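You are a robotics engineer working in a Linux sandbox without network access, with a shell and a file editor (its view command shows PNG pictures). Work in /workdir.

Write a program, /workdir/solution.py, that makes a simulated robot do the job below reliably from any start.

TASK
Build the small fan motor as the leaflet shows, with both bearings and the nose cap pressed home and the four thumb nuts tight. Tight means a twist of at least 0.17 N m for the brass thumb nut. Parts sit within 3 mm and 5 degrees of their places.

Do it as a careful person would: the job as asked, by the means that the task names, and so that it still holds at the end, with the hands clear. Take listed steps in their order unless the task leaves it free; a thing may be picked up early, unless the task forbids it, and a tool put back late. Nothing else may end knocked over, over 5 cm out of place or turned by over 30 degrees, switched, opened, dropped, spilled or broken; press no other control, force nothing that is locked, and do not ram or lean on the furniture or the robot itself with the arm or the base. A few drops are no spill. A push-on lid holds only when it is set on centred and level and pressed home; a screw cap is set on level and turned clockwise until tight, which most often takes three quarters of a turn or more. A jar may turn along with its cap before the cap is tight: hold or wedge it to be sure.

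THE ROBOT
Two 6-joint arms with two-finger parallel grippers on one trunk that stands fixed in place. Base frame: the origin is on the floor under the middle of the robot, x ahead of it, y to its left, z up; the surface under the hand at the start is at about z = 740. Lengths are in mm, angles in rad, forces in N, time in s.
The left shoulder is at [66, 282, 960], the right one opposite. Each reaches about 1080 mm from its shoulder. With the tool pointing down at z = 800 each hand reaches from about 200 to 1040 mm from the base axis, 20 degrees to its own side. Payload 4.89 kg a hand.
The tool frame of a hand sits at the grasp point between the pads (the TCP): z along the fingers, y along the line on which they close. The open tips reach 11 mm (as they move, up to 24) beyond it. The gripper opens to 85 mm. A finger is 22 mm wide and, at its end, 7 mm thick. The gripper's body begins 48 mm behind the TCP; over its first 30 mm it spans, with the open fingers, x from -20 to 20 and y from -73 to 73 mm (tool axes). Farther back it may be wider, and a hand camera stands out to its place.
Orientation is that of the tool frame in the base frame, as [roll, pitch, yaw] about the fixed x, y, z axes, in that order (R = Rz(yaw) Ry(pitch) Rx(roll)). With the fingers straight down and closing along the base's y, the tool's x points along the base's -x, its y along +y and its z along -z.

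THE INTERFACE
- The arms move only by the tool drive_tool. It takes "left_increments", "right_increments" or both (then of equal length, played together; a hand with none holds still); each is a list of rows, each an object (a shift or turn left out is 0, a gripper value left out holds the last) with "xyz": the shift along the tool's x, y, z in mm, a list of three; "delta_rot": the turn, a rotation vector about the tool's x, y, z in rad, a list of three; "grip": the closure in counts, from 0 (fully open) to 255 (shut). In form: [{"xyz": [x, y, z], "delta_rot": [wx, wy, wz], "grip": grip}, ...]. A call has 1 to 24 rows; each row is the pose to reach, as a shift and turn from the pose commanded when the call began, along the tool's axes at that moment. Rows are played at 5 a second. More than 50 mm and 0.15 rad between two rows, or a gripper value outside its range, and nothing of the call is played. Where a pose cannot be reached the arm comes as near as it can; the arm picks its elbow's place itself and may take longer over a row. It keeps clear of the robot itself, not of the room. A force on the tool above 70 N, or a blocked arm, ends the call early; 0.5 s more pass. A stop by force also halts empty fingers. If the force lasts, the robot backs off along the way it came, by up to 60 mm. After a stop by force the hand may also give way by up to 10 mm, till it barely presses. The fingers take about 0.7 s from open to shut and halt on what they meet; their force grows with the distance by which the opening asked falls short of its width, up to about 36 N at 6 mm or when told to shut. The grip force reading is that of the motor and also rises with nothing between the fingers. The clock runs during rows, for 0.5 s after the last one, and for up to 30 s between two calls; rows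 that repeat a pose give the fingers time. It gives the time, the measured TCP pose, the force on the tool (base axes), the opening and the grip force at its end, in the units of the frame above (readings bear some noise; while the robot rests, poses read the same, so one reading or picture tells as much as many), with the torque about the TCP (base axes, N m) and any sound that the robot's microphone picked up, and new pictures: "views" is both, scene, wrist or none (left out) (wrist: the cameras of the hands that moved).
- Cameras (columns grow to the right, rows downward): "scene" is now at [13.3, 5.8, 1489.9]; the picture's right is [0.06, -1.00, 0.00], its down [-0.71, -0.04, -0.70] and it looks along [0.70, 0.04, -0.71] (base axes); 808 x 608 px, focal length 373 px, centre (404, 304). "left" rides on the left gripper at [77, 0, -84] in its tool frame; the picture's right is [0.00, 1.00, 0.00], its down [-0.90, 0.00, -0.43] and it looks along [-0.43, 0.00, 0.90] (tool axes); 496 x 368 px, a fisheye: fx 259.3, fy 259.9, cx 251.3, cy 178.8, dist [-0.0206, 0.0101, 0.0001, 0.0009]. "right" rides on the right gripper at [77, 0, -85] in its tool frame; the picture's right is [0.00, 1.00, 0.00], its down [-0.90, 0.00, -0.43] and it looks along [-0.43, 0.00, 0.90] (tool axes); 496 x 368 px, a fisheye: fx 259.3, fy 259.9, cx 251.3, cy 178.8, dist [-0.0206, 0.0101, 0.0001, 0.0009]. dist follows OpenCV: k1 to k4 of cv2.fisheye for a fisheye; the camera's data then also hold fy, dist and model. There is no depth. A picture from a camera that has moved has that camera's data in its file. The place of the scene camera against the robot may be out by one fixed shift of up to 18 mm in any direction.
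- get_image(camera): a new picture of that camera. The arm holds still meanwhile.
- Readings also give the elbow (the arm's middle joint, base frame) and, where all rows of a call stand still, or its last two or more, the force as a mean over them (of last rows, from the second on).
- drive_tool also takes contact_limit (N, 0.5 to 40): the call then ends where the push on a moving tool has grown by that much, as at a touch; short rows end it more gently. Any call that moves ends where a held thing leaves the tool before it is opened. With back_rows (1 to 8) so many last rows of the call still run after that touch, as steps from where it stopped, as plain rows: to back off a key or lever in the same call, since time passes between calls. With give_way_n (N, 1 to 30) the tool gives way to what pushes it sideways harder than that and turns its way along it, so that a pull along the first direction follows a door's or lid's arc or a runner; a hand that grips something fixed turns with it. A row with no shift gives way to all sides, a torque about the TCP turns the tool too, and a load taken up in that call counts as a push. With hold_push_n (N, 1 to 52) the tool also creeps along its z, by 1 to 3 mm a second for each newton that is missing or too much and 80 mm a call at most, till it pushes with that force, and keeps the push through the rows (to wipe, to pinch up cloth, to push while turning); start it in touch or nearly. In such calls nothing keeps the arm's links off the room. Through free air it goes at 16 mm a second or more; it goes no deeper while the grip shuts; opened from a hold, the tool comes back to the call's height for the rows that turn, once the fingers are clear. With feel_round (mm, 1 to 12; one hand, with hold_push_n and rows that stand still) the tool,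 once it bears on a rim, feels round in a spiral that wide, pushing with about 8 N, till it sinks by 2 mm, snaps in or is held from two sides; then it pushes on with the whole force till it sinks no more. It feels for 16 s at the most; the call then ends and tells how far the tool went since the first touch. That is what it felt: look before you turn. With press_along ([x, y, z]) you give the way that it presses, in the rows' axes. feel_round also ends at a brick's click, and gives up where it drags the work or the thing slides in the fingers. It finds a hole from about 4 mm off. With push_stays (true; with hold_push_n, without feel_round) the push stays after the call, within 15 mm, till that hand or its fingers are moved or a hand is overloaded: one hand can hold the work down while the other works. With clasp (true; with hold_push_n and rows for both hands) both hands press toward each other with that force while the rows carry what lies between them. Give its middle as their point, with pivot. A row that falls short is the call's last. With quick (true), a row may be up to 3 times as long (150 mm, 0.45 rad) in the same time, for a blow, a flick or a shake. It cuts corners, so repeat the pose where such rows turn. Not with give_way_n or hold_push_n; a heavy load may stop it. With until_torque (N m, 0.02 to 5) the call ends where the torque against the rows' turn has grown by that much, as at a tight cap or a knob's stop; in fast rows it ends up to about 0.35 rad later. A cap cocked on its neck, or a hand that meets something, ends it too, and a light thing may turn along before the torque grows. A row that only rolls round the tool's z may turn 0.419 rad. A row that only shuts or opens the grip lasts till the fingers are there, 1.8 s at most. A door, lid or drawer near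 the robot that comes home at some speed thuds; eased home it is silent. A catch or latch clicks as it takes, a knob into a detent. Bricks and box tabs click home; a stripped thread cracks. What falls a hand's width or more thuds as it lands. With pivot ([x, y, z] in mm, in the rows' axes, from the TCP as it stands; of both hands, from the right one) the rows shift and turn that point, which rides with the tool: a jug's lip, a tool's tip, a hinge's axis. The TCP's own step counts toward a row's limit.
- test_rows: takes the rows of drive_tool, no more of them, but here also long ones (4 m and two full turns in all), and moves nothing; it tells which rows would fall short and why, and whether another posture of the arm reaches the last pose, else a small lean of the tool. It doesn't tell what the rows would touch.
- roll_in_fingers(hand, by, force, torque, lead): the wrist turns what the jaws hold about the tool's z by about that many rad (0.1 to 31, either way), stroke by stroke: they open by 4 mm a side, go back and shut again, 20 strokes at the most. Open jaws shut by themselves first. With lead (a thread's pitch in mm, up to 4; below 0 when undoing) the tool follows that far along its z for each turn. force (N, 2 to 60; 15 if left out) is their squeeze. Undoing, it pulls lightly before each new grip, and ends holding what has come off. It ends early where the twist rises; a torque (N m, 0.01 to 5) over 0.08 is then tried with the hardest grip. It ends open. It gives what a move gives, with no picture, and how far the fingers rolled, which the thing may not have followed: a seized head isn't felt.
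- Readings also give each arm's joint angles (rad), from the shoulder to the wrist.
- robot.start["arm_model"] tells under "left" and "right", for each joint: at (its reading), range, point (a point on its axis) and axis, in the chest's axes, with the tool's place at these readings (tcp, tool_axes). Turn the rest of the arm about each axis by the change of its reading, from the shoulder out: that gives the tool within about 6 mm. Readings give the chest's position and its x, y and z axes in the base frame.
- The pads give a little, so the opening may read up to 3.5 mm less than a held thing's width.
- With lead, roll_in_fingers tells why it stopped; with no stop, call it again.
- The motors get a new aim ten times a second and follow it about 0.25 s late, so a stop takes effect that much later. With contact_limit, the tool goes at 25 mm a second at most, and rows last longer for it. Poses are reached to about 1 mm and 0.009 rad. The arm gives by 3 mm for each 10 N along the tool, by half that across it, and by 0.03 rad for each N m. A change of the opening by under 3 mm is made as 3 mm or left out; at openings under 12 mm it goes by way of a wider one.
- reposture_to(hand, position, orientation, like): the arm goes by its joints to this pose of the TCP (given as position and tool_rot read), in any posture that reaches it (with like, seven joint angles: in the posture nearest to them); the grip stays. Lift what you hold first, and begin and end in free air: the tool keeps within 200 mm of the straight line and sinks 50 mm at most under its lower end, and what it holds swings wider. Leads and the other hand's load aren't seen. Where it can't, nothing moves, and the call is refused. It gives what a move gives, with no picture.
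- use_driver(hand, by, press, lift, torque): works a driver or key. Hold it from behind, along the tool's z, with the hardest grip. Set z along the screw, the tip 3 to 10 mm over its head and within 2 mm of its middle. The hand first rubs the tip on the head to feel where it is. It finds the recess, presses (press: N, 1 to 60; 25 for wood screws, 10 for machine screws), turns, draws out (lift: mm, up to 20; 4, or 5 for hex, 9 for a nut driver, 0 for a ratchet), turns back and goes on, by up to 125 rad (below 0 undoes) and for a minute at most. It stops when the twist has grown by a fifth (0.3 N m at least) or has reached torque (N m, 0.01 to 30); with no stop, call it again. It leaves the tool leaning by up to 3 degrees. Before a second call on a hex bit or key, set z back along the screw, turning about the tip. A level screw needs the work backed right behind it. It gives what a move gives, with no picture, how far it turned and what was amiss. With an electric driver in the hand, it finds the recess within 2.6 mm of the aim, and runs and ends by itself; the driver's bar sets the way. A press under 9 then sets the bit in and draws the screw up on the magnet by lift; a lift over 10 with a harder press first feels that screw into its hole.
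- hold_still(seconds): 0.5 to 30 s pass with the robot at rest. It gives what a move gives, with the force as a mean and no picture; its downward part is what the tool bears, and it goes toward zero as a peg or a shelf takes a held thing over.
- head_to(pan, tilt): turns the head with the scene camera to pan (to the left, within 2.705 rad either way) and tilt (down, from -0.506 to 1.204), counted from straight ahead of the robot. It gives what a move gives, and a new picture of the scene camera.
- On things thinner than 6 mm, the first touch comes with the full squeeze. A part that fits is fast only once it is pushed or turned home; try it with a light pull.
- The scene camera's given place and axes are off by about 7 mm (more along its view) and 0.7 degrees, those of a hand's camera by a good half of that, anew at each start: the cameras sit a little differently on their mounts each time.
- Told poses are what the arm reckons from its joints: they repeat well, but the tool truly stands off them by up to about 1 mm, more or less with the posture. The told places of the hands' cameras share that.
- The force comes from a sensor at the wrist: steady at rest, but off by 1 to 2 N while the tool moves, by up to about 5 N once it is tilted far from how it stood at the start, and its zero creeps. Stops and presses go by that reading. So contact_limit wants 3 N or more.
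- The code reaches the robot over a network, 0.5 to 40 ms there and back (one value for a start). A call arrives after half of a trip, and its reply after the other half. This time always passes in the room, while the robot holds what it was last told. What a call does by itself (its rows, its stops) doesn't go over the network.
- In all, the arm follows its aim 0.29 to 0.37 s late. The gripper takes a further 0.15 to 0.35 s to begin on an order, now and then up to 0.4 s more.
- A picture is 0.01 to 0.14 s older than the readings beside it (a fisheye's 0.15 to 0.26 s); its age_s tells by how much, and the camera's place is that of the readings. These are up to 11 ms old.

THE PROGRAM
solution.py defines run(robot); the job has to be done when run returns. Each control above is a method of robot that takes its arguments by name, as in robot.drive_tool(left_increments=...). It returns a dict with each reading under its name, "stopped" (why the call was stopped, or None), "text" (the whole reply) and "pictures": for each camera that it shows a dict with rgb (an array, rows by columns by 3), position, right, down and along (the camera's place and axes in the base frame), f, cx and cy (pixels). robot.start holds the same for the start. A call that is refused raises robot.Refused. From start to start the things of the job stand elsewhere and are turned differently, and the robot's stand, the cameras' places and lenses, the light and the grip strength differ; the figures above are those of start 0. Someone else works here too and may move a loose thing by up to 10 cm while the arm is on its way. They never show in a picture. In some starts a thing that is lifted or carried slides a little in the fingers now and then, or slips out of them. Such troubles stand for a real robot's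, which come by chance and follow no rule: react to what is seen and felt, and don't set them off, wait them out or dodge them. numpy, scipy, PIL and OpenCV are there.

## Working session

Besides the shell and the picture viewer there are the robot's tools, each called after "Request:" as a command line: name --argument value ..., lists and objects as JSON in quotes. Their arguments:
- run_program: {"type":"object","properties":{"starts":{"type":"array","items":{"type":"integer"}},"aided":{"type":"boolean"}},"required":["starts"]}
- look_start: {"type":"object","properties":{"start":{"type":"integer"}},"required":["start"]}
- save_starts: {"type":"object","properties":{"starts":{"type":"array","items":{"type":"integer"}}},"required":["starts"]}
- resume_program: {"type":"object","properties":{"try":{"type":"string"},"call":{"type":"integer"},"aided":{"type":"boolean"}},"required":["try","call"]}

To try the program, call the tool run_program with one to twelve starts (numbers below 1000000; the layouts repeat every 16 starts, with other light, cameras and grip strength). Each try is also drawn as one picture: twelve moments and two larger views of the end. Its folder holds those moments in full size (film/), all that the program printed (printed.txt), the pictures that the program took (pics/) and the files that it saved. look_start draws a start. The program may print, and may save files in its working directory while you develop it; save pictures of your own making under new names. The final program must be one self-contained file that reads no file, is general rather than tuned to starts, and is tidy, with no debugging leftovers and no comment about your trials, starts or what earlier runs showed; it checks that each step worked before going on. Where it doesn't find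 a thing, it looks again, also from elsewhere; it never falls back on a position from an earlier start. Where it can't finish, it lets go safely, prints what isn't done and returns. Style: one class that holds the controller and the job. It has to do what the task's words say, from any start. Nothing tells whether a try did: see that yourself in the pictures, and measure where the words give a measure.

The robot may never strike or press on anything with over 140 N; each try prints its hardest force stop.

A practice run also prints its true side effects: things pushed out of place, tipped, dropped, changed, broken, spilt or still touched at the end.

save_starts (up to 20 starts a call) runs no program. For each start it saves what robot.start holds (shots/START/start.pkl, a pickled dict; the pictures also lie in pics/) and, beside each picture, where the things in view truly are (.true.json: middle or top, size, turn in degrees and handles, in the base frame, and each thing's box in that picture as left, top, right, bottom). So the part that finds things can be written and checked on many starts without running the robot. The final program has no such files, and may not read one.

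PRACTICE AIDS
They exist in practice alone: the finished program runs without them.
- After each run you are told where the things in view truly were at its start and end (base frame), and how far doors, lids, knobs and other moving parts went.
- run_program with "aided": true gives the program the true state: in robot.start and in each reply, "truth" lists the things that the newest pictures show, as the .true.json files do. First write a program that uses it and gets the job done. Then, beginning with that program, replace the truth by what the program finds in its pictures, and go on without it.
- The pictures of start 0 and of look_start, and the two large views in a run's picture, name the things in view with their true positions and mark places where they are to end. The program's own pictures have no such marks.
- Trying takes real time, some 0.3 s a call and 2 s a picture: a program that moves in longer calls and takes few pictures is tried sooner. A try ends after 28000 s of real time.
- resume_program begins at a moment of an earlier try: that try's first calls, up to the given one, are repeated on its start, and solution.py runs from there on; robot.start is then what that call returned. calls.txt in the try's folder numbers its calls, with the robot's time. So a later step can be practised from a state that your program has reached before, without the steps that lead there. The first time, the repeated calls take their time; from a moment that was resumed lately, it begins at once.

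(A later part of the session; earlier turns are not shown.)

```bash
cd /workdir; sed -n 1,430p src/g_job.py
```

```text
class Setback(Exception):
    """Something went wrong that a new attempt may mend."""


class DeadEnd(Exception):
    """The job cannot go on."""


class MotorBuilder:
    """Drives the two arms, keeps a model of the bench and builds the motor step by step."""

    def __init__(self, robot):
        self.robot, self.state = robot, dict(robot.start)
        self.model = robot.start["arm_model"]
        self.aim = {hand: self.pose(hand) for hand in HANDS}
        self.mount = {hand: np.zeros(6) for hand in HANDS}
        self.wood, self.base = {}, {}
        self.hand = self.hold = self.board = self.leaflet = None
        self.fixed, self.loose, self.built, self.misses, self.flaws = [], [], [], [], []
        self.survey_shifts = itertools.cycle(((0, 0, 0), (-30, 45, 0), (-15, -45, 0)))

    # Moving the arms

    def command(self, control, **arguments):
        try:
            self.state.update(getattr(self.robot, control)(**arguments))
        except self.robot.Refused as refusal:
            raise Setback(f"a move was refused: {refusal}") from None

    def pose(self, hand):
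        axes = Rotation.from_euler("xyz", self.state[hand + "_tool_rot"]).as_matrix()
        return np.array(self.state[hand + "_position"], float), axes

    def joints(self, hand, position, axes):
        """The arm's joint angles at a tool pose, or None if that is out of comfortable reach."""
        frame = np.array(self.state["chest axes"])
        joints = solve_joints(self.model[hand], frame @ (position - self.state["chest position"]), frame @ axes)
        if joints is None or joints[3] < 0.24 or abs(joints[5] - np.pi / 2) > 1.25:
            return None
        low, high = np.transpose(self.model[hand]["range"])
        return joints if ((joints > low + 0.12) & (joints < high - 0.12) | (low == high)).all() else None

    def eased(self, hand, position, axes):
        """The pose, or one within reach that points a little outward and, failing that, lies nearer."""
        outward = unit((position - [60, SIDE[hand] * 420, 0]) * [1, 1, 0])
        for k in range(60):
            pose = position - outward * 8 * max(k - 10, 0), turn(np.cross(outward, UP) * 0.04 * min(k, 10)) @ axes
            if self.joints(hand, *pose) is not None:
                return pose
        raise Setback("a pose is out of reach")

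    def route(self, hand, goals, pace=45.0):
        """Rows of poses from the present aim through the goals; the wrist never turns round the back."""
        start, axes = self.aim[hand]
        wrist = SIDE[hand] * self.state[hand + "_joint angles"][-1]
        rows, yaw = [], wrist + wrap(yaw_of(axes) - wrist)
        tilt = rotvec(turn(-UP * yaw) @ axes @ TOOL_DOWN)
        for end, axes in goals:
            end_yaw = yaw_of(axes)
            end_tilt = rotvec(turn(-UP * end_yaw) @ axes @ TOOL_DOWN)
            angle = abs(end_yaw - yaw) + np.linalg.norm(end_tilt - tilt)
            count = np.ceil(max(np.linalg.norm(end - start) / pace, angle / 0.14) - 1e-3)
            for share in np.minimum(np.arange(1, count + 2) / count, 1) if count > 0 else ():
                turned = turn(UP * (yaw + (end_yaw - yaw) * share)) @ turn(tilt + (end_tilt - tilt) * share)
                rows.append((start + (end - start) * share, turned @ TOOL_DOWN))
            start, yaw, tilt = end, end_yaw, end_tilt
        return rows or [self.aim[hand]]

    def play(self, routes, opening=None, rest=1, views=None, **options):
        """Plays rows of poses for one hand or both, and tells whether a touch ended them."""
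        count = max(map(len, routes.values())) + rest
        routes = {hand: rows + rows[-1:] * (count - len(rows)) for hand, rows in routes.items()}
        grip = {} if opening is None else {"grip": int(round(255 - 3 * min(opening, 85)))}
        for chunk in np.array_split(np.arange(count), -(-count // 24)):
            call = dict(options, **({"views": views} if views and chunk[-1] == count - 1 else {}))
            for hand, rows in routes.items():
                origin, frame = self.aim[hand]
                call[hand + "_increments"] = [dict(grip, xyz=((rows[i][0] - origin) @ frame).tolist(),
                                                   delta_rot=rotvec(frame.T @ rows[i][1]).tolist()) for i in chunk]
            self.command("drive_tool", **call)
            self.aim.update({hand: rows[chunk[-1]] for hand, rows in routes.items()})
            stopped = self.state["stopped"]
            if stopped: self.say("STOP", stopped[:110], self.pose(hand)[0], self.state[hand + "_ft_force"], self.state[hand + "_opening"])  #DBG
            if stopped or self.lost():
                break
        for hand in routes:
            (position, axes), (origin, frame) = self.pose(hand), self.aim[hand]
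            if stopped or np.abs(position - origin).max() > 1.2 or np.abs(rotvec(axes @ frame.T)).max() > 0.012:
                if not stopped and not options and np.abs(position - self.aim[hand][0]).max() > 3: self.say("OFF AIM", position - self.aim[hand][0])  #DBG
                self.aim[hand] = position, axes
        if self.lost():
            name, self.hold = self.hold.name, None
            raise Setback(f"the {name} slipped out of the fingers")
        if stopped and "left the tool" in stopped:
            reached = np.argmin([np.linalg.norm(row[0] - self.aim[hand][0]) for row in routes[hand]])
            return self.play({hand: rows[reached:] for hand, rows in routes.items()}, opening, 0, views, **options)
        if stopped and not options:
            raise Setback(f"the arm was stopped: {stopped}")
        return bool(stopped)

    def lost(self):
        return bool(self.hold) and (self.state[self.hand + "_opening"] < self.hold.width - 5
                                    or "left the tool" in (self.state["stopped"] or ""))

    def move(self, *goals, pace=45.0, **options):
        return self.play({self.hand: self.route(self.hand, goals, pace)}, **options)

    def shift(self, by, **options):
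        position, axes = self.aim[self.hand]
        return self.move((position + by, axes), **options)

    def rise(self, by, pace=15.0, **options):
        position, axes = self.aim[self.hand]
        self.move(self.eased(self.hand, position + UP * max(by, 0), axes), pace=pace, **options)

    def height_map(self, margin):
        """The height of the highest thing within the margin of each cell of the bench."""
        points, tops = self.obstacles(leaflet=False), np.full((400, 400), BOARD_Z)
        np.maximum.at(tops, cells(points), points[:, 2])
        return maximum_filter(tops, 2 * int(margin / CELL) + 1)

    def clear_heights(self, poses):
        """For each pose, the least height of the TCP at which wrist, hand and load are clear over all things."""
        tops = np.maximum(self.height_map(25 if self.hold else 65), BOARD_Z + 20)
        body = np.vstack([lattice(*box) for box in hand_boxes(self.hold.width if self.hold else 85)])
        if self.hold:
            body = np.vstack([body, cloud([carried(self.hold, np.zeros(3), np.eye(3))])])
        heights = []
        for position, axes in poses:
            wrist = self.wrist(self.hand, self.joints(self.hand, position, axes))
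            points = np.vstack([position + body @ axes.T, *(lattice(point - 50, point + 50) for point in wrist)])
            heights.append(position[2] + (tops[cells(points)] - points[:, 2]).max() + 12)
        return np.array(heights)

    def detour(self, start, end):
        """Way points over the board that lead the held part round other things rather than over them."""
        tops = self.height_map(KINDS[self.hold.name].shape.bulk.reach + 10)
        toll = 1 + 6 * (tops > BOARD_Z) + 12 * (tops > BOARD_Z + 13)
        middle = (start + end) / 2
        nodes = grid(self.board.middle[:2] - [35, 0], (125, 375), 25.0, middle[2]).reshape(-1, 3)
        nodes = np.vstack([start, end, nodes[abs(nodes[:, 1] - middle[1]) < abs(start[1] - middle[1]) + 110]])
        legs = (nodes - nodes[:, None])[..., :2]
        lines = nodes[:, None, None, :2] + legs[:, :, None] * np.linspace(0.01, 0.99, 40)[:, None]
        costs = np.linalg.norm(legs, axis=2) * toll[cells(lines)].mean(axis=2) + 30
        _, before = dijkstra(costs, indices=1, return_predecessors=True)
        path = [before[0]]
        while path[-1] != 1:
            path.append(before[path[-1]])
        return nodes[path[:-1]]

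    def fly(self, position, axes, **options):
        """Takes the working hand to a pose. It turns well before the leaflet, and carries slowly and low."""
        hand, (start, frame) = self.hand, self.aim[self.hand]
        front = [self.base[hand].middle[0] + 80, np.inf, np.inf]
        first, last = np.minimum(start, front), np.minimum(position, front)
        vias = self.detour(first, last) if self.hold else []
        legs = [(first, frame), *((via, axes) for via in vias), (last, axes), (position, axes)]
        poses = [self.eased(hand, *pose) for pose in [(start, frame)] + self.route(hand, legs, 24 if self.hold else 42)]
        needs = maximum_filter(self.clear_heights(poses), 3)
        needs[[0, -1]] = np.maximum(needs[[0, -1]], [start[2], position[2]])
        way = np.cumsum([0] + [np.linalg.norm((b - a)[:2]) for (a, _), (b, _) in itertools.pairwise(poses)])
        heights = np.maximum((needs - 3 * abs(way - way[:, None])).max(axis=1), min(start[2], position[2]))
        vias = [self.eased(hand, np.r_[point[:2], height], turned) for (point, turned), height in zip(poses, heights)]
        self.say("fly", heights.round()[::max(len(heights) // 6, 1)], len(heights), [leg[0][:2].round() for leg in legs]) if self.hold else None  #DBG
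        self.move(*vias, (position, axes), pace=30 if self.hold else 48, **options)

    def park_pose(self, hand):
        return np.array([500, SIDE[hand] * 470, 990.0]), tool_axes(0)

    def use(self, hand):
        """Makes this the working hand, or neither; the one that worked before goes to the side."""
        if self.hand and self.hand != hand:
            self.fly(*self.park_pose(self.hand), opening=85)
        self.hand = hand

    # The model of the bench

    def seat(self, hand, step, foot):
        """A step's part in its place on the base as this hand sees it, with its foot at that height."""
        base, shape = self.base[hand], KINDS[step.name].shape
        middle = base.middle + base.axes @ [*step.spot, 0]
        thing = place(shape, [*middle[:2], foot + shape.height / 2], base.axes)
        thing.name = step.name
        return thing

    def stack(self, hand):
        """The base's seat and studs and the parts that are built in."""
        base = self.base[hand]
        return [place(shape, base.middle + base.axes @ [*spot, BASE_TOP + shape.height / 2 - base.middle[2]])
                for shape, spot in [(SEAT, (0, 0))] + [(STUD, stud) for stud in STUDS]] + \
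            [self.seat(hand, step, step.home) for step in self.built]

    def mark_slabs(self, but=None):
        """Lists the flat tops on which a part may have come to rest: the wooden block, the base and the front plate."""
        plates = [thing for thing in self.loose + self.stack("left")[5:] if thing.name == "plate" and thing is not but]
        self.board.slabs = [(self.fixed[0], BOARD_Z + self.fixed[0].shape.height), (self.base["left"], BASE_TOP)] + \
            [(plate, to_base(plate, UP * (PLATE.slab[4] + 0.7))[2]) for plate in plates if stands(plate)]

    def obstacles(self, but=None, leaflet=True):
        hand = self.hand or HANDS[0]
        loose = [thing for thing in self.loose if thing is not but and thing.merit > SURE]
        card = [self.leaflet] if leaflet and self.leaflet else []
        return cloud([self.base[hand], *self.stack(hand), *self.fixed, *loose, *card])

    def wrist(self, hand, joints):
        """Points along the middle of the arm's last links."""
        links = chain(self.model[hand], joints)[3] @ self.state["chest axes"] + self.state["chest position"]
        return np.array([(links[3] + 2 * links[4]) / 3, links[4], links[5]])

    def room(self, hand, position, axes, opening, points):
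        """The gap between hand or wrist and the points; below zero out of reach. The joint angles come with it."""
        joints = self.joints(hand, position, axes)
        if joints is None:
            return -1.0, None
        wrist = np.vstack([self.wrist(hand, joints), position - 242 * axes[:, 2]])
        body = corners(hand_boxes(opening)[8:]).reshape(-1, 3) @ axes.T + position
        wrist_gap = min(np.linalg.norm(points - point, axis=1).min() for point in wrist)
        return min(hand_gap(points, position, axes, opening), wrist_gap - 65, wrist[:, 2].min() - BOARD_Z - 65,
                   body[:, 2].min() - BOARD_Z), joints

    # Looking

    def view(self, hand):
        view = make_view(self.state["pictures"][hand], self.mount[hand])
        mask_hand(view, *self.pose(hand), self.state[hand + "_opening"])
        view.wood = self.wood.get(hand)
        self.keep(view, hand)  #DBG
        return view

    def look_from(self, position, axes, **options):
        self.fly(position, axes, views="wrist", **options)
        return self.view(self.hand)

    def look_at(self, point, yaws):
        """Views of a point from close by, one for each yaw that leaves room for the hand."""
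        points, views = self.obstacles(), []
        for yaw in yaws:
            for height, lean in itertools.product((75, 105, 140, 180), (0, 0.25, 0.5)):
                axes = tool_axes(yaw, lean)
                position = point - height * axes[:, 2]
                if self.room(self.hand, position, axes, 85, points)[0] > 15:
                    views.append(self.look_from(position, axes, opening=85))
                    break
        return views

    def overhead(self, hand, x, y, lean=0.0, z=1015.0):
        """The tool's pose that has its camera high over a place."""
        axes = tool_axes(0, lean)
        return self.eased(hand, np.array([x, y, z]) - axes @ CAMERA_IN_TOOL, axes)

    def views_over(self, hand, near):
        """Two high views of a place, from its left and its right."""
        views = []
        for side in (80, -80):
            pose = self.overhead(hand, near[0] - 85, near[1] + SIDE[hand] * side, z=1060 + 60 * bool(self.hold))
            self.play({hand: self.route(hand, [pose])}, views="wrist")
            views.append(self.view(hand))
        return views

    def calibrate(self, hand, places):
        """Finds the base, and from views all round it the error in this hand's camera mount."""
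        for near in places:
            views = self.views_over(hand, near)
            base = guess_base(views, near)
            if base is None:
                continue
            for yaw in (-2.2, -1.1, 0.0, 1.1, 2.2):
                axes = tool_axes(yaw)
                pose = self.eased(hand, np.r_[base.middle[:2], 925] - 30 * axes[:, 0], axes)
                self.play({hand: self.route(hand, [pose])}, views="wrist")
                views.append(self.view(hand))
            fit(base, views, np.diag([10, 10, 0, 0, 0, 0.1]), (16, 12, 8, 4), 2)
            base.shape = BARE_BASE
            share = fit(base, views, np.diag([3, 3, 0, 0, 0, 0.03]), (3, 2, 2), 2)
            self.say("calibrate", hand, base.middle, rotvec(base.axes)[2] * 1000, views[0].mount, share)  #DBG
            if share > 0.65:
                base.shape = BASE
                self.hand, self.base[hand], self.mount[hand] = hand, base, views[0].mount
                return self.use(None)
        raise Setback("the green base was not found")

    def survey(self):
        """Looks over the whole bench with both hands and lists the loose parts."""
        self.use(None)
        x, y, _ = self.base["left"].middle + next(self.survey_shifts)
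        seen = {hand: [] for hand in HANDS}
        for row, (ahead, lean) in enumerate(((-170, -0.15), (-70, -0.15), (-10, 0.1), (45, 0.2))):
            for across in (420, 260, 100)[::(-1) ** row]:
                self.play({hand: self.route(hand, [self.overhead(hand, x + ahead, y + across - shift, lean)])
                           for hand, shift in zip(HANDS, (0, 520))}, opening=85, views="wrist")
                for hand in HANDS:
                    seen[hand].append(self.view(hand))
        self.play({hand: self.route(hand, [self.park_pose(hand)]) for hand in HANDS})
        views = seen["left"] + seen["right"]
        self.board = self.board or place(BOARD, [x - 10, y, (TABLE_Z + BOARD_Z) / 2], self.base["left"].axes)
        fit(self.board, views, np.diag([20, 20, 0, 0, 0, 0.05]), (12, 6, 3, 2))
        self.fixed = [place(shape, to_base(self.board, np.r_[x, y, BOARD.height + shape.height / 2]), self.board.axes)
                      for shape, x, y in FIXTURES]
        points = grid(self.board.middle, (140, 370), 10.0, BOARD_Z)
        for hand in HANDS:
            wood = gather(seen[hand], [tones(view.rgb) for view in seen[hand]], points, 0.7)
            self.wood[hand] = np.nanmedian(wood.reshape(-1, 3), axis=0)
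            for view in seen[hand]:
                view.wood = self.wood[hand]
        self.leaflet = find_leaflet(views, self.board) or self.leaflet
        self.add_parts(views, self.board.middle + [25, 0, 0], (230, 530))

    def add_parts(self, views, centre, half):
        """Brings the list of loose parts up to date for a rectangle that the views show."""
        listed, self.loose = sorted(self.loose, key=lambda thing: -thing.merit), []
        for thing in listed:
            near = nearest_views(views, thing.middle, 4)
            unseen = len(near) < 3 or (np.abs(thing.middle - centre)[:2] > half).any()
            wanted = thing.name in self.lacking() and thing.merit > SURE
            if (unseen and thing.name in self.needed()) or (wanted and merit_of(thing, near, NUDGES).max() > 0.3):
                self.loose.append(thing)
        self.mark_slabs()
        points = grid(centre, half, 2.0)
        points[..., 2] = ground(self.board, points)
        allowed = to_own(self.board, points)[..., 0] > -205
        if self.leaflet:
            own = to_own(self.leaflet, points)
            allowed &= (own[..., 2] > 4) | (abs(own[..., 1]) > LEAFLET.slab[1] + 5)
        found = detect(self.lacking(CERTAIN), views, self.board, points, allowed, self.loose + self.stack("left"))
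        for thing in found: self.tell("found", thing)  #DBG
        self.loose += found

    def search(self, near):
        """Looks anew at the surroundings of a place, where a part may have been moved or has fallen."""
        x, y = min(near[0], self.base[self.hand].middle[0] + 85), near[1]
        spots = ((-120, 70, -0.1), (-120, -70, -0.1), (-40, -70, 0.15), (-40, 70, 0.15))
        views = [self.look_from(*self.overhead(self.hand, x + a, y + b, lean), opening=85) for a, b, lean in spots]
        self.add_parts(views, near, (140, 140))

    def forget(self, thing):
        self.loose = [other for other in self.loose if other is not thing]

    def needed(self):
        return Counter(step.name for step in STEPS[len(self.built):])

    def lacking(self, merit=SURE):
        """The kinds of which fewer are known to lie about than are still needed."""
        return self.needed() - Counter(thing.name for thing in self.loose if thing.merit > merit)

    def follow_base(self, view):
        """Measures the base again, for it lies loose; it is looked for if it isn't where it was."""
        hand, old = self.hand, self.base[self.hand]
        for thing in self.stack(hand)[5:] + ([carried(self.hold, *self.pose(hand))] if self.hold else []):
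            hide(view, cloud([thing])[::7])
        base, far = (place(BASE, old.middle, old.axes) for _ in range(2))
        share = fit(base, [view], np.diag([1.5, 1.5, 0, 0, 0, 0.01]), (5, 3, 2, 2))
        far_share = fit(far, [view], np.diag([8, 8, 0, 0, 0, 0.1]), (24, 16, 12, 8, 4, 2, 2))
        if far_share > share + 0.04:
            self.say("FAR BASE", share, far_share)  #DBG
            base, share = far, far_share
        self.say("base", base.middle - old.middle, rotvec(base.axes @ old.axes.T)[2] * 1000, share)  #DBG
        if share < 0.4:
            self.rise(40)
            views = self.views_over(hand, old.middle)
            base = guess_base(views, old.middle)
            if base is None or fit(base, views, np.diag([10, 10, 0, 0, 0, 0.1]), (12, 8, 4, 2, 2)) < 0.3:
                raise Setback("the base is not to be seen")
            self.say("BASE REFOUND", base.middle - old.middle)  #DBG
        shift, spin = base.middle - old.middle, rotvec(base.axes @ old.axes.T)
        moved = np.linalg.norm(shift) + 44 * abs(spin[2]) > 1.5
        for thing in self.base.values() if moved else [old]:
            weight = 1.0 if moved else 0.65
            thing.middle, thing.axes = thing.middle + weight * shift, turn(weight * spin) @ thing.axes
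        return share >= 0.4

    # Taking a part up and setting it down

    def plan_grip(self, thing, hands, fitters):
        """The best way to take a part: from above by a hand that can build it in, or else so as to set it down anew."""
        points, options, best = self.obstacles(but=thing), [], None
        self.mark_slabs(but=thing)
        for axes, hand in itertools.product(grip_axes(thing), hands):
            hold = hold_on(thing, thing.middle, axes)
            lean, quarters, tipping = resting_lean(hold)
            direct = stands(thing) and axes[2, 2] < -0.999 and hand in fitters
            cost = (100 * (quarters + (not direct)) + 40 * tipping + 6 * (abs(lean_of(axes)) + abs(lean))
                    + 1.5 * abs(yaw_of(axes)) + 30 * abs(axes[2, 1]) - 0.02 * SIDE[hand] * thing.middle[1])
            if tipping < 1:
                options.append(SimpleNamespace(hand=hand, axes=axes, direct=direct, cost=cost, width=hold.width))
        for grip in sorted(options, key=lambda grip: grip.cost):
            if best and grip.cost > best.cost:
                break
            over = thing.middle + UP * (thing.shape.height / 2 + 20) - 24 * grip.axes[:, 2]
            if self.joints(grip.hand, over, grip.axes) is None:
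                continue
            for slack, aside in itertools.product((18, 9), (0, 4.5, -4.5)):
                opening = min(grip.width + slack, 85)
                position, worth = grip_place(thing, grip.axes, opening, aside, self.board)
                hover = position + UP * max(thing.middle[2] + low_point(thing) - position[2] + 42, 30)
                gap, joints = self.room(grip.hand, position, grip.axes, opening, points)
                gap = min(gap, self.room(grip.hand, hover, grip.axes, opening, points)[0])
                if worth < 2.5 or gap < 1.5:
                    continue
                cost = (grip.cost + 4 * max(9 - gap, 0) + 20 * max(0.6 - joints[3], 0) + 3 * max(7 - worth, 0)
                        + 18 - slack + 3 * abs(aside))
                if best is None or cost < best.cost:
                    best = SimpleNamespace(**vars(grip), opening=opening, position=position, hover=hover)
                    best.cost = cost
                    best.info = (gap, worth, joints[3], aside)  #DBG
                if gap > 7 and not aside:
                    break
        return best

    def plan_push(self, thing):
        """A stroke of the shut fingers that pushes a part out to where there is more room, or None."""
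        points, own = self.obstacles(but=thing), cloud([thing]) - thing.middle
        foot = thing.middle[2] - low_point(thing)
        walls, strokes = cKDTree(points[points[:, 2] > foot + 3, :2]), []
        for way in turn(UP * np.arange(24)[:, None] * np.pi / 12)[:, :, 0]:
            path = thing.middle + way * np.linspace(0, PUSH, 8)[:, None]
            gaps = walls.query((path[:, None] + own)[..., :2])[0].min(axis=1)
            level = ground(self.board, path).max() < foot + 3 and to_own(self.board, path[-1])[0] > -140
            if level and gaps.min() > min(gaps[0] - 0.5, 2):
                strokes.append((gaps[-1], way))
        leans, asides, yaws = (0, -0.3, 0.3, -0.6), (0, 5, -5), np.linspace(-2.25, 2.25, 13)
        for (_, way), lean, aside, yaw in itertools.product(sorted(strokes, key=lambda s: -s[0]), leans, asides, yaws):
            axes = tool_axes(yaw, lean)
            tips = finger_ends(0) @ axes.T
            start = thing.middle + way * ((own @ way).min() - (tips @ way).max() - 3) + aside * np.cross(UP, way)
            start[2] = ground(self.board, start + tips, 2).max() + 2.5 - tips[:, 2].min()
            stops = [start, start + way * PUSH / 2, start + way * PUSH, start + UP * 40]
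            low = start[2] + tips[:, 2].min() < thing.middle[2] + 2
            if low and all(hand_gap(points, stop, axes, 0) > 2 for stop in stops):
```

```bash
cd /workdir; sed -n 430,843p src/g_job.py
```

```text
            if low and all(hand_gap(points, stop, axes, 0) > 2 for stop in stops):
                for hand in HANDS:
                    if all(self.room(hand, stop, axes, 0, points)[0] > 2 for stop in stops):
                        return SimpleNamespace(hand=hand, axes=axes, start=start, end=stops[2])
        return None

    def push_clear(self, thing):
        """Pushes a part out of a corner in which it cannot be gripped, and looks where it has got to."""
        push = self.plan_push(thing)
        if push is None:
            return self.misses.append(thing.middle)
        self.say("PUSH", push.hand, push.start, push.end, yaw_of(push.axes), lean_of(push.axes))  #DBG
        self.use(push.hand)
        self.fly(push.start + UP * 40, push.axes, opening=0, rest=3)
        if not self.move((push.start, push.axes), pace=5, contact_limit=4):
            self.move((push.end, push.axes), pace=4, contact_limit=4)
        self.rise(45)
        self.forget(thing)
        return self.search(push.end)

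    def choose(self, name):
        """The loose part of this kind that is surest to be there; the bench is surveyed anew if none is."""
        def trust(thing):
            return thing.merit * 0.7 ** sum(np.linalg.norm((thing.middle - miss)[:2]) < 12 for miss in self.misses)

        for surveys in range(3):
            if surveys:
                self.survey()
            things = [thing for thing in self.loose if thing.name == name]
            if things and (surveys or max(map(trust, things)) > 0.3):
                return max(things, key=trust)
        raise DeadEnd(f"no {name} was found")

    def examine(self, thing, views):
        """Replaces a listed part by what close views show in its place; if that is nothing, it is looked for."""
        part = KINDS[thing.name]
        self.forget(thing)
        self.mark_slabs()
        names = [name for name in KINDS if name == thing.name
                 or name in self.lacking(CERTAIN) and not (part.blob or KINDS[name].blob)]
        seen = identify(names, to_base(thing, UP * part.heart), 10, views, self.board) if views else None
        if seen: self.tell("examine", seen, seen.middle - thing.middle, [round(merit_of(seen, [v])[0], 2) for v in views])  #DBG
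        if seen is None or seen.merit < 0.25 or merit_of(seen, views[-1:])[0] < 0.3 * seen.merit:
            self.misses.append(thing.middle)
            self.search(thing.middle)
            raise Setback(f"the {thing.name} is not where it was")
        self.loose.append(seen)
        if seen.name != thing.name:
            raise Setback(f"what looked like a {thing.name} is a {seen.name}")
        return seen

    def take(self, name, fitters):
        """Picks up a part of this kind; tells whether it is held ready to be built in."""
        def plan(hands):
            grip = self.plan_grip(thing, hands, fitters)
            if grip is None:
                self.push_clear(thing)
                raise Setback(f"there is no way to grip the {name}")
            self.say("plan", grip.hand, grip.direct, grip.position, yaw_of(grip.axes), lean_of(grip.axes), grip.opening, grip.info, grip.cost)  #DBG
            return grip

        thing = self.choose(name)
        grip = self.plan_grip(thing, HANDS, fitters)
        self.use(grip.hand if grip else HANDS[int(thing.middle[1] < self.board.middle[1])])
        yaw = np.clip(yaw_of(grip.axes), -1.2, 1.2) if grip else 0.0
        target = thing.middle + UP * max(low_point(thing) - 40, 0)
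        views = self.look_at(target, (yaw - 1.0, yaw + 1.0))
        views += self.look_at(target, (yaw, yaw - 0.5, yaw + 0.5)[:2 - len(views) + (not stands(thing))])
        thing = self.examine(thing, views)
        grip = plan(HANDS)
        if grip.hand != self.hand:
            self.use(grip.hand)
            views = self.look_at(target, (yaw - 0.8, yaw + 0.8))
        views.append(self.look_from(grip.hover, grip.axes, opening=grip.opening))
        thing = self.examine(thing, views)
        final = plan([self.hand])
        if np.linalg.norm(rotvec(final.axes @ grip.axes.T)) > 0.3 or final.opening != grip.opening:
            self.fly(final.hover, final.axes, opening=final.opening)
        else:
            self.move((final.hover, final.axes), pace=10)
        self.close_on(thing, final)
        return final.direct

    def close_on(self, thing, grip):
        """Comes down round the part with care, shuts the fingers, checks its width and lifts it."""
        hand, width = self.hand, grip.width
        astray = (self.pose(hand)[0] - self.aim[hand][0]) * [1, 1, 0]
        self.move((grip.position - astray, grip.axes), pace=5, contact_limit=4)
        self.tell("at part", thing, self.pose(hand)[0] - grip.position)  #DBG
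        short = self.pose(hand)[0][2] - grip.position[2]
        if short < 2:
            self.shift(UP * 0.7 * bool(self.state["stopped"]), opening=0, rest=3)
        if short >= 2 or not width - 4 < self.state[hand + "_opening"] < width + 1.5:
            self.say("MISS", short, self.state[hand + "_opening"])  #DBG
            self.shift(0, opening=grip.opening, rest=2)
            self.rise(grip.hover[2] - self.aim[hand][0][2])
            self.forget(thing)
            self.misses.append(thing.middle)
            self.search(thing.middle)
            raise Setback(f"the fingers missed the {thing.name}")
        self.forget(thing)
        self.hold = hold_on(thing, *self.pose(hand))
        self.say("held", self.hold, self.state[hand + "_opening"], self.state[hand + "_finger_force"])  #DBG
        self.rise(25, pace=8)

    def check_hold(self, view):
        """Takes note of how the part sits in the fingers; tells whether it has about kept its place."""
        position, axes = self.pose(self.hand)
        self.tell("carried", carried(self.hold, position, axes))  #DBG
        thing = seen_hold(self.hold, position, axes, view)
        hold = hold_on(thing, position, axes)
        slide = np.linalg.norm(hold.middle - self.hold.middle)
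        tip = np.linalg.norm(rotvec(hold.axes @ self.hold.axes.T))
        self.say("hold" if slide < 2.5 and tip < 0.08 else "SLID", self.hold.name, hold.middle - self.hold.middle, tip, thing.merit)  #DBG
        if slide > 1.0 or tip > 0.035:
            self.hold = hold
        return slide < 2.5 and tip < 0.08

    def let_go(self):
        width, self.hold = self.hold.width, None
        self.shift(0, opening=width + 10, rest=2)

    def free_place(self, fitters):
        """A free spot on the board in reach of one of these hands, and the tool's pose that has the held part on it.

        A part that is laid down does not point away from the robot, for so it could not be raised.
        """
        hand, hold, points = self.hand, self.hold, self.obstacles()
        lean, quarters, _ = resting_lean(hold)
        spots = to_base(self.board, grid((0, 0), (135, 360), 15.0, BOARD.height).reshape(-1, 3))
        inset = (BOARD.slab[:2] - np.abs(to_own(self.board, spots)[:, :2])).min(axis=1)
        shape = KINDS[hold.name].shape.bulk
        free = np.minimum(cKDTree(points[:, :2]).query(spots[:, :2])[0], inset + 15)
        free -= max(shape.reach, shape.height / 2 * (quarters == 1))
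        cost = (2 * np.maximum(45 - free, 0) + 0.1 * np.linalg.norm(spots - self.aim[hand][0], axis=1)
                + 0.15 * abs(to_own(self.board, spots)[:, 0] + 80) + 0.5 * np.maximum(70 - inset, 0))
        opening = min(hold.width + 10, 85)
        yaws = [0, 0.5, -0.5, 1, -1, 1.5, -1.5]
        if quarters == 1 and not KINDS[hold.name].two_ended:
            yaws = [yaw for yaw in yaws + [2, -2] if (tool_axes(yaw, lean) @ hold.axes)[0, 2] < 0.1]
        for spot in spots[np.argsort(cost)][free[np.argsort(cost)] > 14]:
            arms = (self.joints(other, spot + UP * (shape.height + 60), tool_axes(0)) for other in fitters)
            if not any(joints is not None and joints[3] > 0.5 for joints in arms):
                continue
            for yaw in yaws:
                axes = tool_axes(yaw, lean)
                thing = carried(hold, np.zeros(3), axes)
                position = spot + UP * low_point(thing) - thing.middle
                if min(self.room(hand, position + UP * up, axes, opening, points)[0] for up in (0, 30)) > 10:
                    self.say("put down", spot, yaw, lean, quarters)  #DBG
                    return spot, position, axes
        raise DeadEnd("there is no free place on the board")

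    def put_down(self, fitters):
        """Sets the held part on the board, upright if it can be."""
        for _ in range(3):
            spot, position, axes = self.free_place(fitters)
            if self.check_hold(self.look_from(position + UP * 25, axes)):
                break
        self.move((position - UP * 12, axes), pace=2.5, contact_limit=3)
        thing = carried(self.hold, *self.pose(self.hand))
        self.tell("down", thing, self.pose(self.hand)[0] - position)  #DBG
        if resting_lean(self.hold)[1] == 0:
            thing.axes = turn(UP * (yaw_of(axes) + self.hold.twist))
        thing.middle[2], thing.merit = spot[2] + low_point(thing), 1.0
        self.let_go()
        self.loose.append(thing)
        self.rise(45)

    # Building a part in

    def tool_pose(self, hand, step, hold, yaw, foot):
        """The tool's pose that has the held part upright at its place, with its foot at that height."""
        axes = self.base[hand].axes @ tool_axes(yaw, hold.lean)
        return self.seat(hand, step, foot).middle - axes @ hold.middle, axes

    def lowest(self, step, hold):
        """How far down the part can be led before its guide would meet the palm."""
        return max(step.rest, step.guide - 49.5 - hold.middle[2] - KINDS[step.name].shape.height / 2)

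    def way_in(self, hand, step, hold):
        """The yaw at which this hand has most room to build the part in, or None."""
        part, foot = KINDS[step.name], self.lowest(step, hold)
        points, middle = self.obstacles(), self.seat(hand, step, foot).middle
        points = points[(np.linalg.norm((points - middle)[:, :2], axis=1) > 9) & (points[:, 2] > foot + part.tip + 1)]
        options = []
        for yaw in wrap(np.arange(part.turns or 24) * 2 * np.pi / (part.turns or 24) - hold.twist):
            gap, _ = self.room(hand, *self.tool_pose(hand, step, hold, yaw, foot + 8), min(part.width + 10, 85), points)
            joints = self.joints(hand, *self.tool_pose(hand, step, hold, yaw, step.mouth + 6))
            if abs(yaw) < 2.4 and gap > 3 and joints is not None:
                options.append((min(gap, 12) - 1.5 * abs(yaw), yaw))
        return max(options)[1] if options else None

    def fitters(self, step):
        """The hands that can build this step's part in."""
        part = KINDS[step.name]
        hold = SimpleNamespace(name=step.name, lean=0.0, twist=0.0,
                               middle=UP * (tip_depth(part.width) + part.tip - part.shape.height / 2))
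        yaws = {hand: self.way_in(hand, step, hold) for hand in HANDS}
        elbows = {hand: self.joints(hand, *self.tool_pose(hand, step, hold, yaw, step.mouth + 6))[3]
                  for hand, yaw in yaws.items() if yaw is not None}
        return [hand for hand, bend in elbows.items() if bend > min(0.45, max(elbows.values()) - 0.01)]

    def foot(self):
        """Where the held part's foot is."""
        return to_base(carried(self.hold, *self.pose(self.hand)), np.zeros(3))

    def stack_top(self):
        return cloud(self.stack(self.hand))[:, 2].max()

    def line_up(self, step):
        """Brings the held part over its place, measuring it and the base until both have kept still."""
        hand = self.hand
        for _ in range(4):
            yaw = self.way_in(hand, step, self.hold)
            if yaw is None:
                raise Setback(f"the {step.name} cannot be brought in as it is held")
            view = self.look_from(*self.eased(hand, *self.tool_pose(hand, step, self.hold, yaw, self.stack_top() + 12)))
            steady = self.check_hold(view)
            if not steady and step.name != "rotor":
                raise Setback(f"the {step.name} has slid in the fingers")
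            if self.follow_base(view) and steady:
                break
        self.move(self.eased(hand, *self.tool_pose(hand, step, self.hold, yaw, self.stack_top() + 8)), pace=8, rest=0)
        self.move(self.tool_pose(hand, step, self.hold, yaw, step.mouth + 5), pace=5, contact_limit=5)
        aside = (self.seat(hand, step, 0).middle - self.foot()) * [1, 1, 0]
        self.tell("mouth", carried(self.hold, *self.pose(hand)), aside, yaw)  #DBG
        self.shift(aside * (self.foot()[2] < step.mouth + 8), rest=0)

    def lower(self, step):
        """Leads the held part down, giving way and feeling round where it catches; tells whether it went in."""
        lowest, felt, last = self.lowest(step, self.hold), False, np.inf
        for _ in range(8):
            self.shift(UP * (lowest - 4 * (lowest == step.rest) - self.foot()[2]), pace=3, contact_limit=5)
            foot = self.foot()[2]
            self.say("lowered", foot, lowest, self.state[self.hand + "_ft_force"])  #DBG
            if foot < lowest + 2.2:
                return foot > (step.rest if step.press is None else step.home) - 3
            if foot < last - 1.5:
                push = np.array(self.state[self.hand + "_ft_force"]) * [1, 1, 0]
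                self.shift(np.clip(0.15 * push, -0.8, 0.8) + UP * 1.5)
            elif felt:
                break
            else:
                self.shift(0, rest=4, hold_push_n=10, feel_round=4, press_along=(-self.aim[self.hand][1][2]).tolist())
                self.say("FELT", self.foot(), re.findall("first touch: [^\n]*", self.state["text"]))  #DBG
                felt = True
            last = foot
        return self.foot()[2] < step.mouth - 14

    def insert(self, step):
        for _ in range(2):
            self.line_up(step)
            if self.lower(step):
                return self.let_go()
            self.say("NOT IN")  #DBG
            self.rise(self.stack_top() + 12 - self.foot()[2], pace=6)
        raise Setback(f"the {step.name} does not go in")

    def centred(self, step, tips, opening):
        """The tool's pose over the middle of a step's place, with the fingertips at that height."""
        middle = self.seat(self.hand, step, 0).middle
        return np.r_[middle[:2], tips + tip_depth(opening)], tool_axes(yaw_of(self.aim[self.hand][1]))

    def press(self, step):
        """Presses a push fit with the fingertips; tells whether it is home."""
        top = step.home + KINDS[step.name].shape.height
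        self.shift(UP * (top + 12 + tip_depth(step.press) - self.aim[self.hand][0][2]), pace=8, rest=0)
        self.move(self.centred(step, top + 12, step.press), pace=8)
        self.shift(0, opening=step.press, rest=3)
        for most in (38, 50):
            if not self.move(self.centred(step, top - 4, step.press), pace=3, contact_limit=5):
                return False
            for force in (20, most):
                self.shift(0, rest=7, hold_push_n=force)
                self.say("press", force, self.pose(self.hand)[0][2] - tip_depth(step.press) - top, self.state[self.hand + "_ft_force"])  #DBG
            proud = self.pose(self.hand)[0][2] - tip_depth(step.press) - top
            self.shift(UP * 24, pace=6)
            if proud < 1.0:
                break
        return abs(proud) < 2.5

    def tighten(self, step):
        """Runs a thumb nut down its stud; tells whether it came tight at the end of its thread.

        The nut is held high up, and the strokes keep to the sector in which the knuckles pass clear of the shaft.
        """
        hand, part, rolled, tight = self.hand, KINDS[step.name], 0.0, False
        x, y, _ = self.base[hand].axes @ [*step.spot, 0]
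        thread = (step.rest - step.home) / PITCH * 2 * np.pi
        for _ in range(int(1.5 * thread / STROKE)):
            foot = step.rest - min(rolled, thread) / (2 * np.pi) * PITCH
            position, _ = self.centred(step, foot + part.shape.height - 5.5, part.width)
            self.move((position, tool_axes(np.arctan(y / x) + STROKE / 2)), rest=0)
            self.command("roll_in_fingers", hand=hand, by=STROKE, force=15, torque=0.25, lead=PITCH)
            self.aim[hand] = self.pose(hand)
            self.say("roll", self.state.get("fingers rolled"), self.state.get("strokes"), self.pose(hand)[0] - position, yaw_of(self.aim[hand][1]), self.state[hand + "_opening"], self.state["stopped"])  #DBG
            rolled += self.state["fingers rolled"]
            stopped = self.state["stopped"] or ""
            tight = "torque" in stopped and rolled > 0.9 * thread
            if tight or "nothing" in stopped:
                break
            if self.state[hand + "_opening"] < part.width + 5:
                self.shift(0, opening=part.width + 8, rest=2)
        self.shift(0, opening=part.width + 8, rest=2)
        return tight

    def confirm(self, step):
        """Tells whether the part shows in its place; if it turns up elsewhere, its step is open again."""
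        def shows(view):
            thing = self.seat(self.hand, step, step.home)
            self.tell("confirm", thing, merit_of(thing, [view], NUDGES).max())  #DBG
            return merit_of(thing, [view], NUDGES).max() > step.sight

        self.rise(self.stack_top() + 40 - self.aim[self.hand][0][2], views="wrist")
        if shows(self.view(self.hand)):
            return True
        self.say("LOOK AGAIN")  #DBG
        middle = self.seat(self.hand, step, step.home).middle
        views = self.look_at(middle, (-1.0, 1.0))
        if views:
            self.follow_base(views[-1])
        if any(map(shows, views)):
            return True
        self.built.pop()
        self.search(middle)
        if step.name not in self.lacking(0.45):
            raise Setback(f"the {step.name} has not stayed in its place")
        self.built.append(step)
        return False

    # The job

    def attempt(self, step):
        """Tries one step; tells whether it is done or the part has only been set down in a better way."""
        fitters = self.fitters(step)
        if not fitters:
            raise DeadEnd(f"neither hand reaches the place of the {step.name}")
        if not self.take(step.name, fitters):
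            self.put_down(fitters)
            return False
        self.insert(step)
        self.built.append(step)
        fast = self.tighten(step) if step.name == "nut" else step.press is None or self.press(step)
        if not self.confirm(step):
            self.flaws.append(f"a {step.name} is not seen in its place")
        if not fast:
            self.flaws.append(f"a {step.name} is not {'tight' if step.name == 'nut' else 'pressed home'}")
        return True

    def recover(self, step, setback):
        """Frees the working hand after a setback and looks for a part that has fallen."""
        if self.hold:
            self.put_down(self.fitters(step) or HANDS)
        elif "slipped" in str(setback):
            near = self.pose(self.hand)[0]
            self.shift(0, opening=KINDS[step.name].width + 10, rest=2)
            self.rise(30)
            self.search(near)

    def carry_out(self, step):
        """Attempts a step until it is done."""
        setback, done = None, len(self.built) + 1
        for _ in range(14):
            self.say("=== STEP", done - 1, step.name)  #DBG
            try:
                if setback:
                    last, setback = setback, None
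                    self.recover(step, last)
                if self.attempt(step):
                    return
            except Setback as trouble:
                self.say("SETBACK", trouble)  #DBG
                setback = trouble
                if len(self.built) == done:
                    self.flaws.append(f"a {step.name} is in but not checked, for {trouble}")
                    return self.rise(self.stack_top() + 40 - self.aim[self.hand][0][2])
        raise DeadEnd(setback or f"the {step.name} could not be set upright")

    def prepare(self):
        """Clears the view, finds the base, calibrates both hands' cameras on it and surveys the bench."""
        self.play({hand: self.route(hand, [self.park_pose(hand)]) for hand in HANDS}, opening=85, views="scene")
        places = green_places(self.state["pictures"]["scene"])[:2]
        places += [np.array([x, 0.0, BOARD_Z]) for x in (700, 580, 820)]
        for hand in HANDS:
            self.calibrate(hand, [base.middle for base in self.base.values()] + places)
        self.survey()
        if self.lacking():
            self.say("LACKING", self.lacking())  #DBG
            self.survey()

    def withdraw(self):
        """Sets down what is held and takes the working hand to the side."""
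        try:
            if self.hold:
                self.put_down(HANDS)
            self.use(None)
        except (Setback, DeadEnd) as trouble:
            self.flaws.append(f"the hands are not clear, for {trouble}")

    def work(self):
        try:
            self.prepare()
            for step in STEPS[len(self.built):]:
                self.carry_out(step)
        except (Setback, DeadEnd) as trouble:
            rest = ", ".join(step.name for step in STEPS[len(self.built):])
            self.flaws.append(f"{trouble}; still to be built in: {rest}")
        self.withdraw()
        print("Not done: " + "; ".join(self.flaws) if self.flaws else "The motor is built.")


def run(robot):
    MotorBuilder(robot).work()
```

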